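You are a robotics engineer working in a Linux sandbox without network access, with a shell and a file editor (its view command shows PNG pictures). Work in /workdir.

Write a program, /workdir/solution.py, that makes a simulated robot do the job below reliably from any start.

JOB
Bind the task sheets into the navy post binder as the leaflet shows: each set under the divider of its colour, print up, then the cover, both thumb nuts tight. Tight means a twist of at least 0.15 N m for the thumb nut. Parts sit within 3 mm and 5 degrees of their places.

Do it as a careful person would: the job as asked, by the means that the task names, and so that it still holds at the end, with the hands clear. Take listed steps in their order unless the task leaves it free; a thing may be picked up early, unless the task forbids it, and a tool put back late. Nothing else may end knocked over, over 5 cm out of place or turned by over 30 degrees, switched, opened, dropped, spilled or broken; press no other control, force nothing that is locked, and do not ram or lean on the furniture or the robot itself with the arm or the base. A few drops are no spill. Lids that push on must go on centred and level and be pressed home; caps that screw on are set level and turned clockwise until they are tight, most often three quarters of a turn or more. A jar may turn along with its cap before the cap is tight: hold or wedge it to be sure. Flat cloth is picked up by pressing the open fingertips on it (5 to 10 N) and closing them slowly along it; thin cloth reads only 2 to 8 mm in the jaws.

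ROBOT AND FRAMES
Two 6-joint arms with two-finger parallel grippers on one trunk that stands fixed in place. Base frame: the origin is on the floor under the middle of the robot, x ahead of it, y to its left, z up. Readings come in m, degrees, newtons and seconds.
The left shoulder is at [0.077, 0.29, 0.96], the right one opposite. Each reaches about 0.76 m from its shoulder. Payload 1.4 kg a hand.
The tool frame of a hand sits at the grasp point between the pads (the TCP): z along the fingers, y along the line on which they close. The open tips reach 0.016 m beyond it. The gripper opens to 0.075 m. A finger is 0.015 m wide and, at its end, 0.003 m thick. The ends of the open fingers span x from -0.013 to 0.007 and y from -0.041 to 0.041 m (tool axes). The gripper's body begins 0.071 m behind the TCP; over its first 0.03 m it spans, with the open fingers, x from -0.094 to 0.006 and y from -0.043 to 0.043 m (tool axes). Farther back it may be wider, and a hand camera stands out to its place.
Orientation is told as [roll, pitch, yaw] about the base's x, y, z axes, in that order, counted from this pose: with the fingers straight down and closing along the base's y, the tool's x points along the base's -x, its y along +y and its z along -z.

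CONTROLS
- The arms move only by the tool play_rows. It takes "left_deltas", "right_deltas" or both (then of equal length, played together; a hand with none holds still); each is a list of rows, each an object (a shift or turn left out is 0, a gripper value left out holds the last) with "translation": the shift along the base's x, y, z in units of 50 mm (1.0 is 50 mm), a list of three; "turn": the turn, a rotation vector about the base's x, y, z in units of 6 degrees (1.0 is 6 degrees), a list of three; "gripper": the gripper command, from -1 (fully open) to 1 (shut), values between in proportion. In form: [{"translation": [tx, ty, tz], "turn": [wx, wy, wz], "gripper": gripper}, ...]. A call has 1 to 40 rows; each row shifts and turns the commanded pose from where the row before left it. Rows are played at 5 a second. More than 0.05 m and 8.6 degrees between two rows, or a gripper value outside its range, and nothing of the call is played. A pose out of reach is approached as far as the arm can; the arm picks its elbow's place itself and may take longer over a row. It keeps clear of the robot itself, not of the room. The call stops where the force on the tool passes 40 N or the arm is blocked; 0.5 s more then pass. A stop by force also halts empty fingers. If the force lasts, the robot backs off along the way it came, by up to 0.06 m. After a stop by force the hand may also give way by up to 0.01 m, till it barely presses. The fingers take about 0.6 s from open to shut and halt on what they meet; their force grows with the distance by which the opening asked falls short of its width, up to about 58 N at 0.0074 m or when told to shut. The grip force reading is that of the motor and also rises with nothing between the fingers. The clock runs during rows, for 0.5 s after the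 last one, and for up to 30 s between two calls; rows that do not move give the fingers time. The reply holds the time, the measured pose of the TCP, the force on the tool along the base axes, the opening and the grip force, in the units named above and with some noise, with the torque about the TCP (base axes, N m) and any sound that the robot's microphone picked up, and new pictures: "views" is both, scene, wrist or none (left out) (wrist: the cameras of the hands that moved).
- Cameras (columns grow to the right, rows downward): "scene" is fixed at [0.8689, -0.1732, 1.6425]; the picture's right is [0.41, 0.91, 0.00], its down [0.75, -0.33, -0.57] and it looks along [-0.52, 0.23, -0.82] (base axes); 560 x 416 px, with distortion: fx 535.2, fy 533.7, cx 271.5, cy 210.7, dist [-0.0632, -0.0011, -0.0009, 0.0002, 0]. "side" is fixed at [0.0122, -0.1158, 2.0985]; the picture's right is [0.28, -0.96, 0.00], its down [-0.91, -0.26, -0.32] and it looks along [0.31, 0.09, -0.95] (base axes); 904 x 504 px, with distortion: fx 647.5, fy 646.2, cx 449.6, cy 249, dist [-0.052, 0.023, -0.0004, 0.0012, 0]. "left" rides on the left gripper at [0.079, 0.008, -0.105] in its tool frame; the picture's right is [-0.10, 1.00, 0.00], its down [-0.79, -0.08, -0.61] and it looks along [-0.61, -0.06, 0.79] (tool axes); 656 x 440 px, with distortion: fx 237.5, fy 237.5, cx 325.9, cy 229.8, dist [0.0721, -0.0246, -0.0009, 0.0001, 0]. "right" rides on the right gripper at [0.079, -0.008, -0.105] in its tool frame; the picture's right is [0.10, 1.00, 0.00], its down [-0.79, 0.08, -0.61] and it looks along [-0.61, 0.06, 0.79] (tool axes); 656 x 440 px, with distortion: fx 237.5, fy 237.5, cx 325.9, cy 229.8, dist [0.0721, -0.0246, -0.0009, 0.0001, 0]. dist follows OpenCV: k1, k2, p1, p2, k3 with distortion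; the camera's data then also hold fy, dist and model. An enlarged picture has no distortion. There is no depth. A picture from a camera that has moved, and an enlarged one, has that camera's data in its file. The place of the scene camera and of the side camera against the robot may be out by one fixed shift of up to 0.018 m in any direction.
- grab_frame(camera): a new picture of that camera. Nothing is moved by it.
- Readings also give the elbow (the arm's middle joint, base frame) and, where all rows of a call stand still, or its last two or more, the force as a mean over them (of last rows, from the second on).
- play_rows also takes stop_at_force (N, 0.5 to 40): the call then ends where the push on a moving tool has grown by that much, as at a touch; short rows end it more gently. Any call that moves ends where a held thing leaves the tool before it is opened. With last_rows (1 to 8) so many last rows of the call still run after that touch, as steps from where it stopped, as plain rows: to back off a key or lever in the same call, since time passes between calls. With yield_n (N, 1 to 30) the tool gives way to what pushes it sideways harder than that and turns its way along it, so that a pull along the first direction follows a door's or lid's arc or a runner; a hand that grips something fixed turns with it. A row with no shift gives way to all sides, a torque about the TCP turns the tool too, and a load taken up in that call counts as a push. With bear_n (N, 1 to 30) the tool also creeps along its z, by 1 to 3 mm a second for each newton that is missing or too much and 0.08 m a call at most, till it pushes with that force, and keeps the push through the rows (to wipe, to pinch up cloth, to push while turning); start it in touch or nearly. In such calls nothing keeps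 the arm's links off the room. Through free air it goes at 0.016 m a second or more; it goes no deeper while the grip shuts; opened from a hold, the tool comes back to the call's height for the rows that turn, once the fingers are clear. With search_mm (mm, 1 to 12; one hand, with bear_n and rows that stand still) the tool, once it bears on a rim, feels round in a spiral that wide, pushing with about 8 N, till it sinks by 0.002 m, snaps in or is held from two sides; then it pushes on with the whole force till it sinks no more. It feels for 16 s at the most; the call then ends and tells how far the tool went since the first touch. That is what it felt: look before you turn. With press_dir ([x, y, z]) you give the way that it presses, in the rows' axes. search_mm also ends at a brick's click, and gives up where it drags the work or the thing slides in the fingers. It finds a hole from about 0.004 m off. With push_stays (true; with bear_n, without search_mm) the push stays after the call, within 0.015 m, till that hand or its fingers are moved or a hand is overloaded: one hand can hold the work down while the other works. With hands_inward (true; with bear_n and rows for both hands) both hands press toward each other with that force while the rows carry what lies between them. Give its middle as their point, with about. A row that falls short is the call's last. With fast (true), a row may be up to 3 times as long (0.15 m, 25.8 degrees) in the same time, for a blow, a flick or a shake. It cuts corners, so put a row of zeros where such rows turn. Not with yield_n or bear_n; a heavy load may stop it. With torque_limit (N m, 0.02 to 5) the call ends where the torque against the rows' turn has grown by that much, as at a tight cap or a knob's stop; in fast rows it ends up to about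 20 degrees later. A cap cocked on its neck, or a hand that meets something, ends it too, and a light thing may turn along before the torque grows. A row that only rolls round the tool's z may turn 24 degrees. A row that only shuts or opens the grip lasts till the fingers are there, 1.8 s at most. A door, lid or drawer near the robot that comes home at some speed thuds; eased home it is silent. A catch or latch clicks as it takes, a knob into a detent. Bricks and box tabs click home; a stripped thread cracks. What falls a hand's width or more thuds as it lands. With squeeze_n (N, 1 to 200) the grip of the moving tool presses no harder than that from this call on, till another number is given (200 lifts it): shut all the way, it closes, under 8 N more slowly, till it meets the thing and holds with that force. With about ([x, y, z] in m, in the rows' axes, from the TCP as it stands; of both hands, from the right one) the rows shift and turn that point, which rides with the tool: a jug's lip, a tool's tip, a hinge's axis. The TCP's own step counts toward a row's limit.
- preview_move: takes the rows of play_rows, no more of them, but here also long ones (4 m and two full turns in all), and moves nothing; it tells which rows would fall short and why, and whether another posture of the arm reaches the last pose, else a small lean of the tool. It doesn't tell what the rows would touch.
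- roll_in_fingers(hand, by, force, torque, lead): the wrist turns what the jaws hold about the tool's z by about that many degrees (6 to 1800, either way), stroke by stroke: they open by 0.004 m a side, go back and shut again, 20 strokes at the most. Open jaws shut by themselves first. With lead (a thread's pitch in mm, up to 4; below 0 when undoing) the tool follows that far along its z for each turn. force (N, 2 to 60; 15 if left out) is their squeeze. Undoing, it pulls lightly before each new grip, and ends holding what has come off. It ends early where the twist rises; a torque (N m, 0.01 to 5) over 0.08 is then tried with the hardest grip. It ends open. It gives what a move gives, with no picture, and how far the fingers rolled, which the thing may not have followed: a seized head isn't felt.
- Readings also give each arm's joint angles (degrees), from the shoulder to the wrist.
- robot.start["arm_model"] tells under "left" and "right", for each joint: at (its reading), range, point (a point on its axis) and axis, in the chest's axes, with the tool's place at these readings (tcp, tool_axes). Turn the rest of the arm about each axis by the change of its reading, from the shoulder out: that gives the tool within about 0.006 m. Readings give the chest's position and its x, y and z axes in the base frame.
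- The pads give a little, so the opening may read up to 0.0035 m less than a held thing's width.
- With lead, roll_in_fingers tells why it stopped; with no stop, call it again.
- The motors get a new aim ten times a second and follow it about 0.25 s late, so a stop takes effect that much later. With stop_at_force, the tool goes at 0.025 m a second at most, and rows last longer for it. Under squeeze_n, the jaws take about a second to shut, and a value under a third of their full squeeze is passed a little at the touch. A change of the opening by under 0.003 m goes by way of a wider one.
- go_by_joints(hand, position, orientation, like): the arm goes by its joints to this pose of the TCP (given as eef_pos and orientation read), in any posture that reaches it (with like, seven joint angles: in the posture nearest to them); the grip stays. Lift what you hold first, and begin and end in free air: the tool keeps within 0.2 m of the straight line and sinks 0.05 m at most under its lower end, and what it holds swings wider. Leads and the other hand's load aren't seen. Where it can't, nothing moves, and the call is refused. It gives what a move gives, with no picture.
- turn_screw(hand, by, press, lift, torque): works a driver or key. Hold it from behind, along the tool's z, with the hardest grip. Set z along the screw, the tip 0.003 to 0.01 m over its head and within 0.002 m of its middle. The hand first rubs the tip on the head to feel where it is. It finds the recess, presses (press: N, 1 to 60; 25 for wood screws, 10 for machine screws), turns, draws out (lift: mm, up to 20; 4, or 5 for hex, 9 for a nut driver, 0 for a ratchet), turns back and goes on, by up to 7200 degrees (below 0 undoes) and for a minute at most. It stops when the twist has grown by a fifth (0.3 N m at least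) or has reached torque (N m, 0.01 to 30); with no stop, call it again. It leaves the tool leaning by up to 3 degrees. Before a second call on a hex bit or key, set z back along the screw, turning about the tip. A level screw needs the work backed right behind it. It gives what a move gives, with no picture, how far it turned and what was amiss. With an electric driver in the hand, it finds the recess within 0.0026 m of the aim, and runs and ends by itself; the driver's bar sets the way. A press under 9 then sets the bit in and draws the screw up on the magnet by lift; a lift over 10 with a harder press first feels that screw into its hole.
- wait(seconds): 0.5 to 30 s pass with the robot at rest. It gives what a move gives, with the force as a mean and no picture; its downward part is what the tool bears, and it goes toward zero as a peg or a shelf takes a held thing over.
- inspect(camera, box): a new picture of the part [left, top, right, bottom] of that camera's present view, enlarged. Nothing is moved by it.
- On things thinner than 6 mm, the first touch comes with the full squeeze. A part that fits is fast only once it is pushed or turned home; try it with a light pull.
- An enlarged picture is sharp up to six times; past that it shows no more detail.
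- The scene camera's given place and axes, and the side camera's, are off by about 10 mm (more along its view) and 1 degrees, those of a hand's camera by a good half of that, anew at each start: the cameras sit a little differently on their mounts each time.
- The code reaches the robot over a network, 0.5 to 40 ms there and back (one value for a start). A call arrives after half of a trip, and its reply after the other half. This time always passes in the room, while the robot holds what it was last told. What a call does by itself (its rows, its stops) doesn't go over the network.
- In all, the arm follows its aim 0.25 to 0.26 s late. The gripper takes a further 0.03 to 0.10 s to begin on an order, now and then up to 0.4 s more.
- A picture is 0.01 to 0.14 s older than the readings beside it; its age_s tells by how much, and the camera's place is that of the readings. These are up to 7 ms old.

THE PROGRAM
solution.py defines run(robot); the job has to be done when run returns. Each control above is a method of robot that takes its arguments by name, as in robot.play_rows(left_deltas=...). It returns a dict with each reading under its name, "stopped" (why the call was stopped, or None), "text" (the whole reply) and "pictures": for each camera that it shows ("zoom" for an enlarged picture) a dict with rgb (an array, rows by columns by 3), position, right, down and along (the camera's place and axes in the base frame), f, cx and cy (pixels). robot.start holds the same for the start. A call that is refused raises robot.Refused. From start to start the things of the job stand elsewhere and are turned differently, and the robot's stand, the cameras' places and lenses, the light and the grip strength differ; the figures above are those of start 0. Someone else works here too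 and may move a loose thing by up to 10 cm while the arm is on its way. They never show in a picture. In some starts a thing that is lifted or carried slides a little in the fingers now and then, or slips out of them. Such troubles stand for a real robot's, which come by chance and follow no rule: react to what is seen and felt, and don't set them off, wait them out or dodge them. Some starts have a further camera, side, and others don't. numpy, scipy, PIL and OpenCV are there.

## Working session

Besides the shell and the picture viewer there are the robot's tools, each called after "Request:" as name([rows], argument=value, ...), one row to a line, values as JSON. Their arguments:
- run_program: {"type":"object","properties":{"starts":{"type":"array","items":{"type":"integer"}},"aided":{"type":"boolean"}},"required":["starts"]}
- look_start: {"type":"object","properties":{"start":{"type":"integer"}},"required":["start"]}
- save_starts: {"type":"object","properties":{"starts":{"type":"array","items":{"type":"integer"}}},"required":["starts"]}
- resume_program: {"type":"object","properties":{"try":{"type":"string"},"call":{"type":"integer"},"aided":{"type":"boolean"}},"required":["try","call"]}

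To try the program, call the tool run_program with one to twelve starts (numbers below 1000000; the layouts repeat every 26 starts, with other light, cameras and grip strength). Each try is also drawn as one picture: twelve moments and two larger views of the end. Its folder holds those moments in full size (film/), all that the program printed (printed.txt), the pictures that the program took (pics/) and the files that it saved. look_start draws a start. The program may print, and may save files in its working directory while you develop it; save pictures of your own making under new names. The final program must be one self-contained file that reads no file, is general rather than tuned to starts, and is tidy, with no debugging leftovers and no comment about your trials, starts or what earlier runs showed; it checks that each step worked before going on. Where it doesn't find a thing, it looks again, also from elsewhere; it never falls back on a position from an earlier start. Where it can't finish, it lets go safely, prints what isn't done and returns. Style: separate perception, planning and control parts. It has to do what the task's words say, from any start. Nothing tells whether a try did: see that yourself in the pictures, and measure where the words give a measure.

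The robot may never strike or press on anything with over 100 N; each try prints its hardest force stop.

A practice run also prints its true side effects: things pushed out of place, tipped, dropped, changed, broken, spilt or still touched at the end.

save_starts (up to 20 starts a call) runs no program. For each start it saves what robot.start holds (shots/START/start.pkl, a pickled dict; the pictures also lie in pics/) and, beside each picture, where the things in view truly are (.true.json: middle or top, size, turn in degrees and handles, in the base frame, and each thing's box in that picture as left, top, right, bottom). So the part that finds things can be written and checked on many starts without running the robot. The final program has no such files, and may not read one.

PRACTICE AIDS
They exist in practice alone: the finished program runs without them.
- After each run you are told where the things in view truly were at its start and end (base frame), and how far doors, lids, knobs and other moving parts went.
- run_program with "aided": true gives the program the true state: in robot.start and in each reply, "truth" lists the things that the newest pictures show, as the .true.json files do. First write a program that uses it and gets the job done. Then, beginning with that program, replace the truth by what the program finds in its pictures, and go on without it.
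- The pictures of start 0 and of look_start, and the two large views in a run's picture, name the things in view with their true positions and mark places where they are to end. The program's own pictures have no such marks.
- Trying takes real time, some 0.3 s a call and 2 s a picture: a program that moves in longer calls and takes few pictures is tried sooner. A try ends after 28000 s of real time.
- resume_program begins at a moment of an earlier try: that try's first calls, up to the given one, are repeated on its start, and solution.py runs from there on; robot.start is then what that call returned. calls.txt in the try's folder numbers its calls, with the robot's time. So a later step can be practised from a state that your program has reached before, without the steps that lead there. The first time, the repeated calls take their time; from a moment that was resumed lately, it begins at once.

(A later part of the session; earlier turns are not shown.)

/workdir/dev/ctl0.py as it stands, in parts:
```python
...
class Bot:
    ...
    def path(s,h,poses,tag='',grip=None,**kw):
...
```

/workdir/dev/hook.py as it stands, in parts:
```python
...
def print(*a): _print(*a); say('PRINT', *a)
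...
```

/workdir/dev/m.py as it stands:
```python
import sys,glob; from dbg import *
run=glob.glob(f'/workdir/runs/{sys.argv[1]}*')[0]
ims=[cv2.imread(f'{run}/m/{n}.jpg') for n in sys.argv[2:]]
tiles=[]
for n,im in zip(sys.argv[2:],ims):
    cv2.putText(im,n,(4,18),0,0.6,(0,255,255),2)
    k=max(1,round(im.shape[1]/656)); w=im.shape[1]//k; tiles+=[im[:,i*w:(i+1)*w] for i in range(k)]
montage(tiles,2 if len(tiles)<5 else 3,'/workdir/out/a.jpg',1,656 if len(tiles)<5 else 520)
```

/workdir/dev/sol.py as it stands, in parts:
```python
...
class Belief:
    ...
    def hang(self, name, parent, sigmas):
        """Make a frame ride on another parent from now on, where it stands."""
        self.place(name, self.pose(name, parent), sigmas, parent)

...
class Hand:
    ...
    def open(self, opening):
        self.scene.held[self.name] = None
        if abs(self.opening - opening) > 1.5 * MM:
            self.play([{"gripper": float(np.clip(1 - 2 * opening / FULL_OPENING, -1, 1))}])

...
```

```bash
cd /workdir/runs; for r in 040_start178 040_start182; do echo $r; grep -n "PRINT\|> fasten\|STOP\|> nudge" $r/log.txt | cut -c1-150 | tail -22; done; echo; for r in 027* 032* 038* 039* 040*; do python3 - $r <<'EOF'
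import sys,re
r=sys.argv[1]; L=open(r+'/log.txt').read().split('\n')
out=[]; cur=None; hang=[]; strokes={}; last={}
for i,l in enumerate(L):
    if '> flatten navy' in l: cur='c'
    if cur=='c' and re.search(r'  = -?0\.\d+ $',l): hang.append(l.split('=')[-1].strip())
    m=re.search(r'> fasten (\d)',l)
    if m: cur=m.group(1)
    if '> stroke' in l: strokes[cur]=strokes.get(cur,0)+1
    m=re.search(r' nut \[(.*?)\]',l)
    if m and cur in '01': last[cur]=m.group(1).split()[-1]
print(r,hang,strokes,last)
EOF
done
```

```text
040_start178
329: 270  374.4  > fasten 1
432: 367  518.8     STOP play_rows stopped in row 17 (left hand): the torque grew by the amount asked; the commanded pose is now the measured one
440: 373  526.4     STOP play_rows stopped in row 3 (left hand): the torque grew by the amount asked; the commanded pose is now the measured one
446: 376  529.6  > fasten 0
531: 444  617.7  PRINT Trying again: the binder is not where it was.
534: 444  617.7  > fasten 0
563: 470  676.8     STOP play_rows stopped in row 13 (left hand): the torque grew by the amount asked; the commanded pose is now the measured one
571: 475  683.1     STOP play_rows stopped in row 3 (left hand): the torque grew by the amount asked; the commanded pose is now the measured one
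577: 478  686.5  > fasten 1
588: 486  694.0     STOP play_rows stopped in row 2 (left hand): the torque grew by the amount asked; the commanded pose is now the measured one
597: 493  709.7  PRINT The binder is complete.
040_start182
236: 186  271.9  PRINT Trying again: the blue task sheet set is not seen in the hand.
277: 217  308.2    STOP play_rows stopped in row 10 (right hand): the held thing left the tool; the commanded pose is now the measured one
280: 217  308.2  PRINT Trying again: the blue divider slipped out of the fingers.
369: 288  404.7  > fasten 1
477: 383  564.7     STOP play_rows stopped in row 17 (left hand): the torque grew by the amount asked; the commanded pose is now the measured one
485: 389  572.7     STOP play_rows stopped in row 3 (left hand): the torque grew by the amount asked; the commanded pose is now the measured one
491: 392  575.5  > fasten 0
619: 520  797.9     STOP play_rows stopped in row 27 (left hand): the torque grew by the amount asked; the commanded pose is now the measured one
627: 526  807.9     STOP play_rows stopped in row 3 (left hand): the torque grew by the amount asked; the commanded pose is now the measured one
633: 529  810.8  > fasten 1
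644: 536  817.9     STOP play_rows stopped in row 2 (left hand): the torque grew by the amount asked; the commanded pose is now the measured one
653: 543  833.4  PRINT The binder is complete.

027_start124 [] {'1': 13, '0': 13} {'1': '-8.3', '0': '-8.1'}
027_start125 [] {} {}
027_start126 [] {'1': 14, '0': 13} {'1': '-8.2', '0': '-8.1'}
027_start127 [] {'1': 14, '0': 13} {'1': '-8.2', '0': '-8.3'}
027_start128 [] {} {}
027_start129 [] {'1': 13, '0': 13} {'1': '-8.9', '0': '-8.1'}
027_start130 [] {'1': 14, '0': 13} {'1': '-8.6', '0': '-7.7'}
027_start131 [] {'1': 16, '0': 13} {'1': '-7.8', '0': '-8.1'}
027_start132 [] {'1': 14, '0': 13} {'1': '-8.3', '0': '-8.'}
027_start133 [] {'1': 14, '0': 13} {'1': '-8.3', '0': '-8.3'}
027_start134 [] {'1': 13, '0': 12} {'1': '-8.', '0': '-8.1'}
027_start135 [] {} {}
032_start136 ['0.0'] {'1': 14, '0': 13} {'1': '-7.9', '0': '-8.'}
032_start137 ['0.002'] {'1': 14, '0': 23} {'1': '-8.4', '0': '-8.2'}
032_start138 [] {} {}
032_start139 ['0.002'] {'1': 13, '0': 13} {'1': '-7.3', '0': '-7.9'}
032_start140 ['-0.0'] {'1': 14, '0': 13} {'1': '-8.', '0': '-7.8'}
032_start141 ['0.0'] {'1': 14, '0': 13} {'1': '-8.5', '0': '-8.1'}
032_start142 ['-0.001'] {'1': 12} {'1': '-7.8'}
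032_start143 [] {} {}
032_start144 ['0.0'] {'1': 14, '0': 13} {'1': '-7.8', '0': '-7.3'}
032_start145 ['-0.001'] {'1': 14, '0': 13} {'1': '-8.6', '0': '-7.7'}
032_start146 ['-0.0'] {'1': 14, '0': 13} {'1': '-8.2', '0': '-7.5'}
032_start147 ['-0.0'] {'1': 13, '0': 13} {'1': '-8.2', '0': '-8.'}
038_start148 ['0.0'] {'1': 14, '0': 13} {'1': '-8.8', '0': '-8.'}
038_start149 ['-0.0'] {'1': 14, '0': 13} {'1': '-8.6', '0': '-7.7'}
038_start150 ['-0.001'] {'1': 14, '0': 13} {'1': '-8.7', '0': '-7.9'}
038_start151 ['0.0'] {'1': 13, '0': 13} {'1': '-8.5', '0': '-8.3'}
038_start152 ['-0.0'] {'1': 14, '0': 13} {'1': '-8.2', '0': '-7.7'}
038_start153 ['-0.0'] {'1': 14, '0': 13} {'1': '-7.8', '0': '-7.5'}
038_start154 ['-0.0'] {'1': 13, '0': 13} {'1': '-8.2', '0': '-8.'}
038_start155 ['-0.0'] {'1': 13, '0': 13} {'1': '-7.9', '0': '-7.7'}
038_start156 ['0.0'] {'1': 14, '0': 13} {'1': '-8.6', '0': '-8.1'}
038_start164 ['-0.0'] {'1': 14, '0': 13} {'1': '-8.7', '0': '-8.'}
038_start168 ['0.0'] {'1': 13, '0': 13} {'1': '-7.9', '0': '-7.4'}
038_start169 ['-0.0'] {'1': 14, '0': 13} {'1': '-8.', '0': '-7.7'}
039_start157 ['-0.001'] {'1': 14, '0': 13} {'1': '-8.7', '0': '-8.1'}
039_start158 ['-0.0'] {'1': 14, '0': 13} {'1': '-8.2', '0': '-7.8'}
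039_start159 ['0.0'] {'1': 14, '0': 13} {'1': '-8.2', '0': '-7.9'}
039_start160 ['-0.001'] {'1': 14, '0': 13} {'1': '-8.5', '0': '-8.1'}
039_start161 ['0.001'] {} {}
039_start162 ['0.0'] {'1': 14, '0': 13} {'1': '-8.3', '0': '-8.'}
039_start163 ['0.0'] {'1': 14, '0': 13} {'1': '-7.9', '0': '-7.6'}
039_start165 ['0.0'] {'1': 14, '0': 13} {'1': '-8.1', '0': '-7.6'}
039_start166 ['-0.0'] {'1': 13, '0': 13} {'1': '-8.7', '0': '-7.9'}
039_start167 ['0.002'] {'1': 14, '0': 13} {'1': '-8.3', '0': '-7.8'}
039_start170 ['0.0'] {'1': 14, '0': 13} {'1': '-7.8', '0': '-7.3'}
039_start171 ['-0.001'] {'1': 13, '0': 13} {'1': '-8.4', '0': '-7.6'}
040_start172 ['0.001'] {'1': 14, '0': 13} {'1': '-8.1', '0': '-7.3'}
040_start173 ['0.0'] {'1': 13, '0': 13} {'1': '-7.9', '0': '-8.4'}
040_start174 ['0.001'] {'1': 14, '0': 13} {'1': '-9.', '0': '-8.2'}
040_start175 ['-0.0'] {'1': 13, '0': 13} {'1': '-7.9', '0': '-7.8'}
040_start176 ['-0.0'] {'1': 14, '0': 13} {'1': '-8.1', '0': '-7.8'}
040_start177 ['0.0'] {'1': 13, '0': 13} {'1': '-8.4', '0': '-8.3'}
040_start178 ['0.002'] {'1': 9, '0': 8} {'1': '-6.7', '0': '-6.5'}
040_start179 ['0.002'] {'1': 14, '0': 13} {'1': '-7.9', '0': '-7.1'}
040_start180 ['-0.0'] {'1': 14, '0': 13} {'1': '-8.5', '0': '-8.1'}
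040_start181 ['-0.0'] {'1': 13, '0': 13} {'1': '-8.1', '0': '-7.6'}
040_start182 ['0.001'] {'1': 9, '0': 10} {'1': '-7.1', '0': '-7.4'}
040_start187 ['-0.0'] {'1': 14, '0': 13} {'1': '-8.2', '0': '-7.2'}
```

```bash
cd /workdir/runs/040_start178; ls film; python3 - <<'EOF'
import cv2,glob,numpy as np,os
fs=sorted(glob.glob('/workdir/runs/040_start178/pics/*.png'),key=lambda f:int(os.path.basename(f).split('_')[0])); print([os.path.basename(f) for f in fs[-60:]])
EOF
cd /workdir/dev; python3 m.py 040_start178 90 92 122
```

```text
00_0s.png
01_30s.png
02_59s.png
03_91s.png
04_128s.png
05_165s.png
06_231s.png
07_288s.png
08_367s.png
09_456s.png
10_599s.png
11_710s.png
['283_zoom.png', '296_left.png', '297_zoom.png', '302_left.png', '303_zoom.png', '306_left.png', '307_zoom.png', '310_left.png', '311_zoom.png', '313_left.png', '314_zoom.png', '320_left.png', '321_zoom.png', '324_left.png', '325_zoom.png', '338_left.png', '339_zoom.png', '343_left.png', '344_zoom.png', '358_left.png', '359_zoom.png', '364_left.png', '373_left.png', '381_left.png', '390_left.png', '397_left.png', '404_left.png', '410_left.png', '415_left.png', '418_left.png', '419_zoom.png', '423_left.png', '424_zoom.png', '426_left.png', '427_zoom.png', '431_left.png', '432_zoom.png', '435_left.png', '436_zoom.png', '449_left.png', '450_zoom.png', '453_left.png', '454_zoom.png', '465_left.png', '466_zoom.png', '470_left.png', '477_left.png', '484_left.png', '486_left.png', '487_zoom.png', '490_left.png', '492_left.png', '499_left.png', '505_left.png', '512_left.png', '518_left.png', '522_left.png', '526_left.png', '528_left.png', '533_left.png']
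```

View /workdir/out/a.jpg

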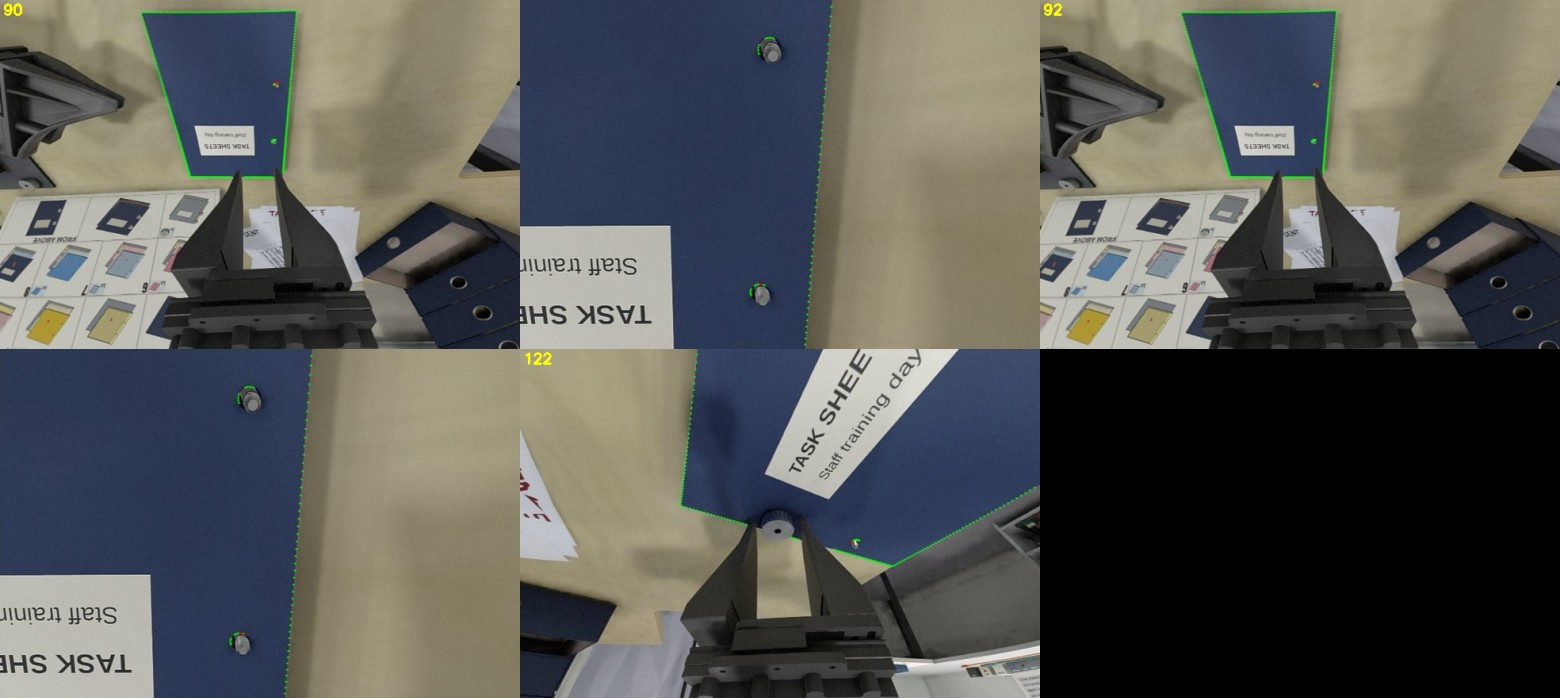

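```bash
cd /workdir/runs; for r in 019* 020* 027* 032* 038* 039* 040*; do python3 - $r <<'EOF'
import sys,re
r=sys.argv[1]; L=open(r+'/log.txt').read().split('\n')
seq=[]; cur=None
for i,l in enumerate(L):
    m=re.search(r'> flatten (.*)',l)
    if m: cur=[m.group(1).strip()]; seq.append(cur); ind=l.index('>')
    elif cur is not None and '>' in l and l.index('>')<=ind: cur=None
    if cur is None: continue
    m=re.search(r'  = (-?0\.\d+) $',l)
    if m: cur.append(float(m.group(1))*1e3)
    m=re.search(r'> nudge_stack (.*)',l)
    if m: cur.append(m.group(1))
for s in seq:
    if len(s)>2 or (len(s)>1 and isinstance(s[1],float) and s[1]>1.5): print(r,s)
EOF
done
```

```text
032_start137 ['navy binder cover', 2.0]
032_start138 ['blue divider', 2.0, '[0.004, -0.123, 0.022] [0.004, -0.105, 0.02]', 6.0, '[0.004, 0.123, 0.022] [0.004, 0.105, 0.02]', 2.0]
032_start139 ['pink task sheet set', 15.0, '[0.004, -0.123, 0.022] [0.004, -0.105, 0.02]', 0.0]
032_start139 ['navy binder cover', 2.0]
038_start155 ['pink divider', 10.0, '[0.004, -0.123, 0.022] [0.004, -0.105, 0.02]', 1.0]
038_start168 ['yellow task sheet set', 6.0, '[0.004, -0.123, 0.022] [0.004, -0.105, 0.02]', 1.0]
039_start157 ['pink divider', 10.0, '[0.004, -0.123, 0.022] [0.004, -0.105, 0.02]', 0.0]
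039_start167 ['navy binder cover', 2.0]
040_start172 ['pink task sheet set', 14.0, '[0.004, -0.123, 0.022] [0.004, -0.105, 0.02]', -0.0]
040_start178 ['navy binder cover', 2.0]
040_start179 ['navy binder cover', 2.0]
040_start187 ['blue divider', 3.0, '[0.004, -0.123, 0.022] [0.004, -0.105, 0.02]', -0.0]
```

```bash
cd /workdir/dev; ls; wc -l src/*.py; diff -r src src_v10 && echo same
```

```text
__pycache__
b1.py
b2.py
b3.py
bench.py
build.py
ctl0.py
dbg.py
e1.py
e10.py
e11.py
e12.py
e2.py
e3.py
e4.py
e40.py
e41.py
e42.py
e43.py
e44.py
e45.py
e46.py
e47.py
e48.py
e5.py
e6.py
e7.py
e8.py
e9.py
ed.py
exp.py
hook.py
k.py
kin0.py
lib0.py
m.py
mos.py
o1.py
sfm.py
sfm2.py
sheet.py
sol.py
sp.py
src
src_v1
src_v10
src_v2
src_v3
src_v4
src_v5
src_v6
src_v7
src_v8
src_v9
summ.py
t.py
t10.py
t11.py
t12.py
t13.py
t14.py
t15.py
t16.py
t17.py
t18.py
t19.py
t2.py
t20.py
t21.py
t22.py
t23.py
t24.py
t25.py
t26.py
t27.py
t28.py
t29.py
t3.py
t30.py
t31.py
t32.py
t4.py
t5.py
t6.py
t7.py
t8.py
t9.py
t_drop.py
t_exp.py
t_exp2.py
t_lib.py
t_short.py
unused.py
   225 src/00_head.py
   134 src/10_kin.py
   234 src/20_est.py
   380 src/30_vision.py
   235 src/40_search.py
   281 src/45_eyes.py
   185 src/50_plan.py
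   427 src/55_task.py
   146 src/60_ctl.py
   701 src/70_job.py
  2948 total
same
```

```bash
cd /workdir/dev; cat src/70_job.py
```

```text
# =============================================================================================
# The job
# =============================================================================================

REST = {"left": upright(0.32, 0.60, 1.03, tilt=30 * DEG), "right": upright(0.30, -0.44, 1.03, tilt=30 * DEG)}
TIGHTENING = 0.23   # N m at which a stroke ends; the job asks for 0.15


class Job:
    def __init__(self, robot):
        self.scene = Scene(robot.start)
        self.belief = self.scene.belief
        self.eyes = Eyes(robot, self.scene)
        self.hands = {name: Hand(robot, self.scene, name) for name in HANDS}
        self.left, self.right = self.hands["left"], self.hands["right"]
        self.misses = 0       # how often in a row a sheet has missed the posts
        self.tight = set()    # posts whose nut is tight

    def do(self):
        self.persist(self.survey)
        self.persist(self.clear_way)
        for sheet in SHEETS:
            self.persist(self.bind_sheet, sheet, tries=6)
        self.persist(self.rest, self.right)
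        for post in (1, 0):
            self.persist(self.fasten, post, tries=6)
        self.persist(self.fasten, 1)

    def persist(self, step, *arguments, tries=3):
        for self.scene.setbacks in range(tries):
            try:
                return step(*arguments)
            except Trouble as trouble:
                if self.scene.setbacks == tries - 1:
                    raise
                print(f"Trying again: {trouble}.")
                self.back_off()

    def back_off(self):
        for hand in self.hands.values():
            if hand.room().clearance(hand.room().here) < TRANSIT_CLEARANCE:
                if not self.scene.held[hand.name]:
                    hand.open(hand.opening + 0.012)
                with suppress(Trouble):
                    hand.rise(0.04)

    def undone(self):
        return ([f"the {sheet.name} is not bound" for sheet in SHEETS[self.scene.bound:]]
                + [f"the nut of post {post + 1} is not tight" for post in (0, 1) if post not in self.tight])

    def finish(self):
        for hand in self.hands.values():
            for step in (self.let_go, lambda hand: hand.rise(0.05), self.rest):
                with suppress(Trouble, self.eyes.robot.Refused):
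                    step(hand)

    def let_go(self, hand):
        """Put what a hand carries down on the desk."""
        name = self.scene.held[hand.name]
        if name in self.scene.nuts:
            self.set_down_nut(hand)
        elif name:
            pose = laying_pose(self.scene, hand.name)
            hand.go_to(shift(0, 0, 0.04) @ pose)
            hand.slide(pose, speed=0.04)
            hand.open(SHEET_OPENING)
            self.belief.hang(name, None, spread(0.02, 10 * DEG))
            hand.slide(shift(*-0.05 * unit(pose[:3, 2] * [1, 1, 0])) @ pose, speed=0.04)

    # ----- looking -----

    def rest(self, hand):
        if np.linalg.norm((hand.pose - REST[hand.name])[:3, 3]) > 0.02:
            hand.go_to(REST[hand.name])

    def look_at(self, hand, point, **options):
        """Bring a hand's camera to bear on a point, and tell if that could be done."""
        for joints in itertools.islice(viewpoints(self.scene, hand.name, point, **options), 3):
            try:
                path = hand.room().route(joints)
            except Trouble:
                continue
            hand.travel(joints, path)
            return True
        return False

    def find(self, hand, name):
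        """Look for the sorter or the binder: from here, where the fixed cameras see it, then along the desk."""
        see = self.eyes.find_sorter if name == "sorter" else self.eyes.find_binder
        if see(hand.name):
            return
        side = 1 if hand is self.left else -1
        for yaw, y in ((0, 0.2), (30, 0.4), (-30, 0.0), (15, 0.3)):
            hint = self.eyes.hint(name)
            point = np.array([0.42, side * y, DESK_Z]) if hint is None else hint
            if self.look_at(hand, point, distance=0.34, yaws=(yaw, yaw / 2, 0, -yaw)) and see(hand.name):
                return
        raise Trouble(f"the {name} is not to be found")

    def see_binder(self, *details):
        """Measure the binder with the left camera; if it is not where it was, find it and return False."""
        if self.eyes.binder("left", self.eyes.look("left", *details)):
            return True
        self.find(self.left, "binder")
        return False

    def survey(self):
        scene, eyes = self.scene, self.eyes
        for hand in HANDS:
            eyes.fingers(hand)
        self.find(self.left, "sorter")
        scene.clutter = scene.pose("sorter")[1, 3] + 0.04
        self.find(self.left, "binder")
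        spans = []
        for yaw in (-40, 40):
            self.look_at(self.left, (scene.pose("binder") @ PLATE_MIDDLE)[:3, 3], yaws=(yaw, yaw / 2, 0))
            pictures = eyes.look("left", eyes.round_posts(0.02))
            if not eyes.binder("left", pictures):
                raise Trouble("the binder is not where it was")
            eyes.sorter("left", pictures[:1])
            spans.append(eyes.desk("left", pictures[0]))
            fronts, backs = ([span[i] for span in spans if span[i] is not None] for i in (0, 1))
            scene.front = max(fronts, default=scene.pose("sorter")[0, 3] + SORTER_BASE[0][0] - 0.03)
            scene.back = min(backs, default=scene.pose("sorter")[0, 3] + SORTER_BASE[1][0] + 0.03)
            list(eyes.find_nuts("left", pictures[0], tries=2))
        eyes.fingers("left")
        self.check_slots()
        eyes.fingers("right")

    def check_slots(self):
        """Measure the sorter with the right camera until two views in a row bear out which sheet is where."""
        scene, eyes, agreed = self.scene, self.eyes, 0
        for yaw in (0, 40, -20, 20, 0, 40):
            self.look_at(self.right, scene.pose("sorter")[:3, 3] + [0, -0.05, 0.1], yaws=(yaw, yaw / 2, 0))
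            pictures = eyes.look("right")
            if eyes.slots("right", pictures[0], scene.pose("sorter")) == scene.slots and eyes.sorter("right", pictures):
                agreed += 1
            else:
                scene.slots, agreed = {}, 0
                self.find(self.right, "sorter")
            if agreed == 2:
                return
        raise Trouble("the sheets in the sorter cannot be told apart")

    # ----- the binder -----

    def clear_way(self):
        """Put a nut aside that would lie under the right hand while that lays sheets."""
        scene = self.scene
        if not any(scene.held.values()) and (name := nut_in_the_way(scene)) and (pick := nut_pick(scene, name)):
            self.rest(self.hands[OTHER[pick[0]]])
            if not self.pick_nut(self.hands[pick[0]], name, pick[1]):
                scene.nuts.remove(name)
        for hand in self.hands.values():
            self.let_go(hand)

    def turn_binder(self):
        """Take the binder by a post and slide it to where the right hand can lay sheets into it."""
        hand, scene = self.left, self.scene
        if scene.held["right"]:
            self.right.travel(waiting_pose(scene))
        else:
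            self.rest(self.right)
        way = binder_way(scene)
        while way:
            grasp, steps = post_stroke(scene, way)
            if grasp is None:
                raise Trouble("the binder's posts are out of reach")
            hand.open(POST_OPENING)
            hand.go_to(shift(0, 0, 0.07) @ scene.pose("binder") @ grasp)
            for height in (0.035, 0.0):
                if not self.see_binder():
                    return
                hand.slide(shift(0, 0, height) @ scene.pose("binder") @ grasp)
            hand.settle(scene.pose("binder") @ grasp, within=1 * MM)
            if not hand.shut(2 * MM, 6.5 * MM):
                hand.open(POST_OPENING)
                hand.rise(0.07)
                self.find(hand, "binder")
                raise Trouble("the fingers missed the post")
            held = inverse(PLATE_MIDDLE) @ grasp
            stopped = hand.try_slide(*[shift(0, 0, 1.5 * MM) @ middle @ held for middle in way[:steps]], speed=0.1)
            binder = hand.pose @ inverse(grasp)
            self.belief.place("binder", on_desk(*binder[:2, 3], yaw_of(binder)), lying(0.008, 6 * DEG))
            hand.open(POST_OPENING)
            hand.rise(0.07)
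            self.look_at(hand, (scene.pose("binder") @ PLATE_MIDDLE)[:3, 3])
            if not self.see_binder() or stopped:
                return
            way = way[steps:]

    def see_binder_afresh(self):
        """Doubt what has been learnt of the left arm and the binder, and measure both anew from two sides."""
        scene = self.scene
        self.right.travel(waiting_pose(scene))
        self.belief.loosen("left offset", JOINT_OFFSET / 2)
        for yaw in (40, -40):
            self.look_at(self.left, (scene.pose("binder") @ PLATE_MIDDLE)[:3, 3], yaws=(yaw, yaw / 2, 0))
            self.find(self.left, "binder")

    def watch_posts(self):
        """See to it that the binder suits the right hand and that the left camera looks at its posts."""
        scene = self.scene
        for _ in range(6):
            if not binder_suits(scene):
                self.turn_binder()
                continue
            posts = move(scene.pose("binder"), [0.02, 0.01, 0.03])
            if np.linalg.norm(move(self.eyes.place_of("left"), 0.3 * GAZE) - posts) < 0.025:
                return
            if self.look_at(self.left, posts, distance=0.3):
                self.see_binder(self.eyes.round_posts())
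        raise Trouble("the binder does not get to a place where it can be filled")

    # ----- the sheets -----

    def bind_sheet(self, sheet):
        scene, index = self.scene, SHEETS.index(sheet)
        if scene.bound == index and sheet not in scene.filed and sheet.name not in scene.held.values():
            self.recover_sheet(sheet)
        if sheet in scene.filed:
            self.watch_posts()
            self.take_sheet(sheet)
        if scene.bound == index:
            self.present_sheet(sheet)
            self.thread(sheet)
            self.release_sheet(sheet)
        self.flatten(sheet)

    def take_sheet(self, sheet):
        hand, scene = self.right, self.scene
        grasp = filing_grasp(sheet)
        hand.open(SHEET_OPENING)
        hand.go_to(shift(0, 0, 0.055) @ scene.pose(sheet.name) @ grasp)
        pictures = self.eyes.look("right")
        if not self.eyes.sorter("right", pictures):
            self.find(hand, "sorter")
            raise Trouble("the sorter is not where it was")
        self.eyes.sheet("right", sheet, pictures, share=0.6)
        hand.slide(shift(0, 0, 0.03) @ scene.pose(sheet.name) @ grasp)
        hand.slide(scene.pose(sheet.name) @ grasp)
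        hand.settle(scene.pose(sheet.name) @ grasp, within=1.5 * MM)
        if not hand.shut(sheet.thickness - 1.7 * MM, sheet.thickness + 1.5 * MM):
            scene.filed.remove(sheet)
            raise Trouble(f"the fingers missed the {sheet.name}")
        hand.carry(sheet.name, spread((2 * MM, 2 * MM, 1 * MM), 2 * DEG))
        scene.filed.remove(sheet)
        hand.slide(*sheet_exit(scene, "right"), speed=0.09)

    def present_sheet(self, sheet):
        """Bring the carried sheet under the left camera; if it sits badly or has its print down, take it anew."""
        hand, scene = self.right, self.scene
        if self.misses > 1 and scene.held["right"]:
            self.misses = 0
            self.see_binder_afresh()
        for _ in range(4):
            if scene.held["left"]:
                self.hand_over(sheet, self.left)
            self.watch_posts()
            if grasp_suits(scene, sheet):
                hand.go_to(scene.pose("binder") @ over_posts(0.065, 0.035) @ scene.pose("right", sheet.name))
                pictures = self.see_sheet(sheet, 7 * MM, back=0.035)
                if self.eyes.blank_side("left", sheet, pictures[0]):
                    self.belief.place(sheet.name, scene.pose(sheet.name, "right") @ turn(np.pi, 0, 0),
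                                      spread(1 * MM, 1 * DEG), "right")
                if not self.eyes.binder("left", pictures):
                    hand.travel(waiting_pose(scene))
                    self.find(self.left, "binder")
                    continue
            if grasp_suits(scene, sheet):
                return
            self.hand_over(sheet, hand)
        raise Trouble(f"the {sheet.name} does not get over the posts")

    def see_sheet(self, sheet, slide=0.7 * MM, back=0.0):
        pictures = self.eyes.look("left", self.eyes.round_posts(back))
        if not self.eyes.carried_sheet("left", sheet, pictures, slide):
            raise Trouble(f"the {sheet.name} is not seen in the hand")
        return pictures

    def hole_miss(self, sheet):
        """Where the lower rims of a sheet's holes are from the posts' tips, in the binder's axes."""
        holes = move(self.scene.pose(sheet.name, "binder"), POSTS - [0, 0, sheet.thickness / 2])
        return holes - POSTS - [0, 0, POST_TOP]

    def steer(self, sheet, height, gain=1.0):
        """Move the carried sheet's holes toward a place so high over the posts' tips."""
        aim = self.scene.pose("binder") @ over_posts(POST_TOP + sheet.thickness / 2 + height)
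        self.right.slide(between(self.right.pose, aim @ self.scene.pose("right", sheet.name), gain))

    def thread(self, sheet):
        """Lower the carried sheet in small steps until both posts are through its holes."""
        self.steer(sheet, 0.010)
        self.see_sheet(sheet)
        pressed = 0
        for _ in range(26):
            miss = self.hole_miss(sheet)
            aside, height = np.linalg.norm(miss[:, :2], axis=1).max(), miss[:, 2].mean()
            if height < -5.5 * MM or pressed > 9:
                break
            sink = height > 4 * MM or aside < 0.9 * MM or height < -2 * MM
            pressed += bool(sink and height < 1.5 * MM)
            self.steer(sheet, height - 3 * MM * sink, gain=0.75)
        self.see_sheet(sheet)
        miss = self.hole_miss(sheet)
        if miss[:, 2].max() > -2.5 * MM or np.abs(miss[:, :2]).max() > 4 * MM:
            self.misses += 1
            self.right.rise(0.012 + 0.003 * pressed)
            self.belief.loosen("binder", spread((3 * MM, 3 * MM, 0), (0, 0, 2 * DEG)))
            raise Trouble(f"the {sheet.name} does not go onto the posts")
        self.misses = 0

    def release_sheet(self, sheet):
        hand, scene = self.right, self.scene
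        hand.open(sheet.thickness + 0.008)
        self.belief.place(sheet.name, bound_pose(scene.bound), spread(1 * MM, 1 * DEG), "binder")
        self.belief.loosen("binder", spread((2 * MM, 2 * MM, 0), (0, 0, 1 * DEG)))
        scene.bound += 1
        hand.slide(shift(*scene.pose("binder")[:3, :3] @ [0.05, 0, 0.004]) @ hand.pose, speed=0.04)
        hand.rise(0.03)

    def flatten(self, sheet):
        """See that the last sheet lies flat on the posts, and nudge it off their ledges if it hangs."""
< truncated lines 324-415 >
...rasp

        hole = POSTS[int(grasp[1, 3] > 0)]
        self.rest(self.right)
        hand.open(pinch_width(sheet) + 0.007)
        hand.go_to(tool(0.04))
        for height in (0.012, 0.003):
            around = move(face_up(scene.pose(sheet.name)), hole + grid([-0.02, 0.02], [-0.02, 0.02], [0, 0.02]))
            if not eyes.fallen("left", sheet, around):
                raise Trouble(f"the {sheet.name} is not where it was")
            hand.slide(tool(height))
        hand.settle(tool(0.002), move(inverse(grasp), hole), within=0.4 * MM, tries=6)
        hand.slide(tool(-0.005), speed=0.02)
        if not hand.shut(pinch_width(sheet) - 3 * MM, pinch_width(sheet) + 2 * MM, PINCH_SQUEEZE):
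            raise Trouble(f"the fingertip missed the hole of the {sheet.name}")
        way = prop_way(scene, sheet)
        hand.try_slide(*[pose @ grasp for pose in way[:steps]], speed=0.05)
        holes = (hand.pose @ inverse(grasp))[:3, 3]
        rests = DESK_Z + POST_TOP + 0.006 if steps >= len(way) else scene.support(holes)
        hand.try_slide(shift(0, 0, rests + sheet.thickness - holes[2]) @ hand.pose, speed=0.03)
        hand.open(FULL_OPENING)
        self.belief.place(sheet.name, hand.pose @ inverse(grasp), spread(0.02, 10 * DEG))
        hand.rise(0.04)

    def take_hold(self, hand, sheet, grasp):
        if not hand.shut(sheet.thickness - 1.7 * MM, sheet.thickness + 1.5 * MM):
            raise Trouble(f"the fingers missed the {sheet.name}")
        self.belief.place(sheet.name, inverse(grasp), spread((4 * MM, 4 * MM, 1 * MM), 2 * DEG), hand.name)
        self.scene.held[hand.name] = sheet.name

    def lift_sheet(self, sheet, pick):
        """Get a finger under an edge of a fallen sheet, hinge the sheet up into the jaws and lift it."""
        hand, scene = self.hands[pick.hand], self.scene
        self.rest(self.hands[OTHER[pick.hand]])
        hand.open(pick.opening)
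        hand.go_to(scene.pose(sheet.name) @ pick.beside)
        if not self.eyes.fallen(hand.name, sheet):
            raise Trouble(f"the {sheet.name} is not where it was")
        lies = scene.pose(sheet.name)
        hand.settle(lies @ between(pick.beside, pick.under, 0.45), within=1 * MM)
        hand.slide(lies @ pick.under, speed=0.04)
        hand.settle(lies @ pick.under, within=1.5 * MM, tries=2)
        hand.shut(squeeze=20)
        scene.fallen = []
        hand.slide(lies @ pick.raised, speed=0.04)
        self.take_hold(hand, sheet, pick.grasp)
        hand.slide(*sheet_exit(scene, hand.name))

    def hand_over(self, sheet, giver):
        scene, taker = self.scene, self.hands[OTHER[giver.name]]
        pose, grasp = meeting(scene, sheet, giver.name, taker_grasps(sheet, taker.name))
        self.rest(taker)
        taker.open(HANDOVER_OPENING)
        giver.go_to(pose @ scene.pose(giver.name, sheet.name))
        if self.look_at(taker, (scene.pose(sheet.name) @ sheet.middle)[:3, 3], distance=0.25):
            self.eyes.carried_sheet(taker.name, sheet, self.eyes.look(taker.name), 6 * MM)
        taker.go_to(scene.pose(sheet.name) @ grasp @ shift(0, 0, -0.07))
        taker.slide(scene.pose(sheet.name) @ grasp)
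        taker.settle(scene.pose(sheet.name) @ grasp, within=1.5 * MM)
        self.take_hold(taker, sheet, grasp)
        giver.open(HANDOVER_OPENING)
        giver.slide(giver.pose @ shift(0, 0, -0.05))

    # ----- the nuts -----

    def fasten(self, post):
        scene = self.scene
        if post not in scene.screwed:
            name = scene.held["left"] or self.fetch_nut()
            self.seat_nut(name, post)
        self.tight.discard(post)
        self.tighten(post)
        self.tight.add(post)

    def nut_places(self):
        """Where and from which side to look for a nut: as seen before, as the fixed cameras suggest, along the desk."""
        scene, eyes, sides = self.scene, self.eyes, (0, -60, 60)
        known = sorted((scene.pose(name)[:3, 3] for name in scene.loose_nuts()), key=lambda point: point[0] - point[1])
        yield from itertools.product(known, sides[:1])
        for hand in self.hands.values():
            self.rest(hand)
        spots = [spot for camera in eyes.fixed for spot in eyes.nut_spots(camera, eyes.look(camera)[0])]
        hints = [point for score, point in sorted(spots, key=lambda spot: -spot[0])[:3] if score > 0.7]
        yield from ((point, side) for side in sides for point in hints)
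        for side, y in itertools.product(sides[:2], (0.17, -0.2, 0.35, 0.0, 0.6)):
            yield np.array([(scene.front + scene.back) / 2, scene.pose("sorter")[1, 3] + y, DESK_Z]), side

    def find_nut(self):
        """A loose nut that has just been seen, the hand that is to take it, and its grasp."""
        scene, eyes = self.scene, self.eyes
        for point, side in self.nut_places():
            for hand in (self.left, self.right)[::1 if point[1] > -0.1 else -1]:
                self.rest(self.hands[OTHER[hand.name]])
                if self.look_at(hand, point, distance=0.25, yaws=side + np.array([0, -25, 25, -50, 50])):
                    break
            for name in scene.loose_nuts():
                if np.linalg.norm((scene.pose(name)[:3, 3] - point)[:2]) < 0.03:
                    scene.nuts.remove(name)
            pictures = eyes.look(hand.name)
            eyes.sorter(hand.name, pictures)
            for name in eyes.find_nuts(hand.name, pictures[0], near=point):
                if pick := nut_pick(scene, name):
                    return name, self.hands[pick[0]], pick[1]
        raise Trouble("no loose thumb nut is to be found within reach")

    def fetch_nut(self):
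        """Get a nut into the left hand, if need be by way of a place where that hand can take it squarely."""
        scene = self.scene
        for _ in range(6):
            if scene.held["right"]:
                self.set_down_nut(self.right)
            name, hand, grasp = self.find_nut()
            self.rest(self.hands[OTHER[hand.name]])
            if not self.pick_nut(hand, name, grasp):
                continue
            seen = self.see_held_nut(hand, self.eyes.look(hand.name, self.eyes.round_nut(name)))
            if seen and hand is self.left and fit_to_screw(scene.pose("left", name)):
                return name
            self.set_down_nut(hand)
        raise Trouble("a thumb nut cannot be picked up")

    def pick_nut(self, hand, name, grasp):
        """Returns False if the nut does not lie as was thought."""
        scene, eyes = self.scene, self.eyes
        hand.open(NUT_OPENING)
        hand.go_to(scene.pose(name) @ grasp @ shift(0, 0, -NUT_APPROACH))
        for back in (0.018, 0.0):
            if not eyes.nut(hand.name, name):
                hand.rise(0.03)
                return False
            hand.slide(scene.pose(name) @ grasp @ shift(0, 0, -back))
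        hand.settle(scene.pose(name) @ grasp, within=1 * MM)
        if not hand.shut(0.019, 0.026):
            raise Trouble("the fingers missed the thumb nut")
        self.belief.place(name, inverse(grasp), spread(2 * MM, (4 * DEG, 4 * DEG, 0)), hand.name)
        scene.held[hand.name] = name
        hand.rise(0.04)
        return True

    def see_held_nut(self, hand, pictures):
        name = self.scene.held[hand.name]
        for sigma in (1.0, 4.0):
            self.belief.loosen(name, sigma * spread(1 * MM, (1.5 * DEG, 1.5 * DEG, 0)))
            if self.eyes.nut(hand.name, name, pictures):
                return True
        return False

    def set_down_nut(self, hand):
        scene, name = self.scene, self.scene.held[hand.name]
        place = nut_stop(scene, hand.name, name)
        hand.go_to(shift(0, 0, 0.04) @ place @ scene.pose(hand.name, name))
        self.see_held_nut(hand, self.eyes.look(hand.name))
        hand.slide(shift(0, 0, 0.006) @ place @ scene.pose(hand.name, name))
        hand.slide(shift(0, 0, -0.003) @ place @ scene.pose(hand.name, name), speed=0.03)
        hand.open(NUT_OPENING)
        self.belief.hang(name, None, spread(0.006, (3 * DEG, 3 * DEG, 0)))
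        hand.slide(hand.pose @ shift(0, 0, -NUT_APPROACH))

    def nut_miss(self, name, post):
        """Where a nut's foot is from a post's tip, in the binder's axes."""
        return move(self.scene.pose(name, "binder"), [0, 0, -NUT_HEIGHT / 2]) - POSTS[post] - [0, 0, POST_TOP]

    def seat_nut(self, name, post):
        """Lower the carried nut onto a post and give it a first turn."""
        hand, scene = self.left, self.scene
        on_post = scene.pose("binder") @ nut_on_post(post, 0)
        angles = nut_stroke(scene, name, on_post, scene.pose("left", name), 160 * DEG)
        lead = np.zeros(3)      # sets the aim off against what the nut has missed by

        def tool(height, aside=0.0):
            nut = scene.pose("binder") @ shift(*lead) @ nut_on_post(post, height) @ turn(0, 0, angles[0])
            pose = nut @ scene.pose("left", name)
            return shift(*-aside * unit(pose[:3, 0] * [1, 1, 0])) @ pose

        hand.go_to(tool(0.04, 0.008))
        for _ in range(4):
            hand.slide(tool(0.022, 0.008))
            self.see_nut_over_post(name, post)
            hand.slide(tool(0.008))
            pressed = 0
            for _ in range(20):
                miss = self.nut_miss(name, post) - lead
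                aside, height = np.linalg.norm(miss[:2]), miss[2]
                if height < -2.8 * MM or pressed > 3:
                    break
                sink = height > 4 * MM or aside < 0.7 * MM or height < -1 * MM
                pressed += bool(sink and height < 1 * MM)
                hand.slide(between(hand.pose, tool(height - 3 * MM * sink), 0.75))
            if self.see_lowered_nut(name):
                miss = self.nut_miss(name, post)
                if miss[2] > -1.7 * MM:
                    lead = np.clip(lead - 0.35 * miss, -0.9 * MM, 0.9 * MM) * [1, 1, 0]
                elif np.linalg.norm(miss[:2]) < 2 * MM:
                    scene.screwed[post] = name
                    return self.stroke(post, angles, scene.pose(name)[:3, 3], press=2 * MM)
            hand.rise(0.015)
        raise Trouble("the thumb nut does not go onto its post")

    def see_nut_over_post(self, name, post):
        hand, scene, eyes = self.left, self.scene, self.eyes
        around = grid([-0.018, 0.018], [-0.018, 0.018], [-0.018, 0.032])
        pictures = eyes.look("left", move(scene.pose("binder") @ nut_on_post(post, 0), around))
        if not (self.see_held_nut(hand, pictures) and fit_to_screw(scene.pose("left", name))):
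            self.set_down_nut(hand)
            raise Trouble("the thumb nut does not sit well in the hand")
        if not (eyes.binder("left", pictures) and eyes.posts("left", pictures)):
            self.find(hand, "binder")
            raise Trouble("the post is not where it was")

    def see_lowered_nut(self, name):
        """Measure the nut and the binder, either of which may have given way, and tell if both were seen."""
        pictures = self.eyes.look("left", self.eyes.round_nut(name))
        self.belief.loosen("binder", spread((1.5 * MM, 1.5 * MM, 0), (0, 0, 1 * DEG)))
        self.belief.loosen("left play", JOINT_PLAY / 2)
        return self.see_held_nut(self.left, pictures) and self.eyes.binder("left", pictures)

    def stroke(self, post, angles, home, press=0.0):
        """Turn the gripped nut about its own axis and let it go. Returns the angle at which it got tight, or None."""
        hand, name = self.left, self.scene.screwed[post]
        axis, start = self.scene.pose(name)[:3, 3], hand.pose
        place = nut_on_post(post, self.nut_miss(name, post)[2])
        drift = np.clip(home - axis, -5 * MM, 5 * MM) * [1, 1, 0] - [0, 0, press]
        poses = [shift(*axis + share * drift) @ turn(0, 0, angle - angles[0]) @ shift(*-axis) @ start
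                 for share, angle in zip(np.linspace(0, 1, len(angles)), angles)]
        try:
            stopped = hand.try_slide(*poses[1:], speed=0.3, torque_limit=TIGHTENING)
        finally:
            self.belief.place(name, place, spread((0.3 * MM, 0.3 * MM, 1 * MM), (1 * DEG, 1 * DEG, 0)), "binder")
            self.belief.loosen("binder", spread((3 * MM, 3 * MM, 0), (0, 0, 5 * DEG)))
            hand.open(STROKE_OPENING)
        if stopped and "torque" not in stopped:
            raise Trouble(f"the left hand was {stopped}")
        return (np.pi / 4 - yaw_of(hand.pose @ inverse(start))) % (2 * np.pi) - np.pi / 4 if stopped else None

    def tighten(self, post):
        """Turn a nut stroke by stroke until it is down on the cover and stops a fresh stroke at once."""
        hand, scene = self.left, self.scene
        name = scene.screwed[post]
        home = scene.pose(name)[:3, 3]
        hand.open(STROKE_OPENING)

        def tool(angle):
            return shift(*scene.pose(name)[:3, 3]) @ nut_grasp(angle, STROKE_TILT)

        for _ in range(24):
            angles = nut_stroke(scene, name, shift(*scene.pose(name)[:3, 3]), nut_grasp(0, STROKE_TILT), 200 * DEG)
            angle = np.mean(angles) + wrap(yaw_of(hand.pose @ FINGERS_DOWN) - np.mean(angles))
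            if np.linalg.norm((hand.pose - tool(angle))[:3, 3]) < 0.015:
                hand.slide(*map(tool, np.linspace(angle, angles[0], 12)[1:]), speed=0.3)
            else:
                hand.rise(0.03)
                hand.go_to(shift(0, 0, 0.035) @ tool(angles[0]))
                self.see_screwed_nut(post)
                hand.slide(tool(angles[0]))
            self.see_screwed_nut(post)
            hand.settle(tool(angles[0]), within=1.2 * MM)
            if not hand.shut(0.019, 0.026):
                raise Trouble("the fingers missed the thumb nut")
            turned = self.stroke(post, angles, home)
            if turned is not None and turned < 35 * DEG:
                self.see_screwed_nut(post)
                if self.nut_miss(name, post)[2] + POST_TOP - POST_COLLAR - stack_top(scene.bound) > 2.8 * MM:
                    raise Trouble("the thumb nut sticks above the cover")
                return hand.rise(0.05)
        raise Trouble("the thumb nut does not get tight")

    def see_screwed_nut(self, post):
        scene, name = self.scene, self.scene.screwed[post]
        pictures = self.eyes.look("left")
        if not self.eyes.binder("left", pictures):
            self.left.rise(0.05)
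            self.find(self.left, "binder")
            raise Trouble("the binder is not where it was")
        if not (self.eyes.nut("left", name, pictures) or self.eyes.nut("left", name)):
            del scene.screwed[post]
            self.belief.hang(name, None, spread(0.01, 10 * DEG))
            raise Trouble("the thumb nut is not on its post")


def run(robot):
    job = Job(robot)
    try:
        job.do()
    except (Trouble, robot.Refused) as trouble:
        print(f"Stopped: {trouble}.")
    job.finish()
    print("Not done: " + "; ".join(job.undone()) + "." if job.undone() else "The binder is complete.")
```

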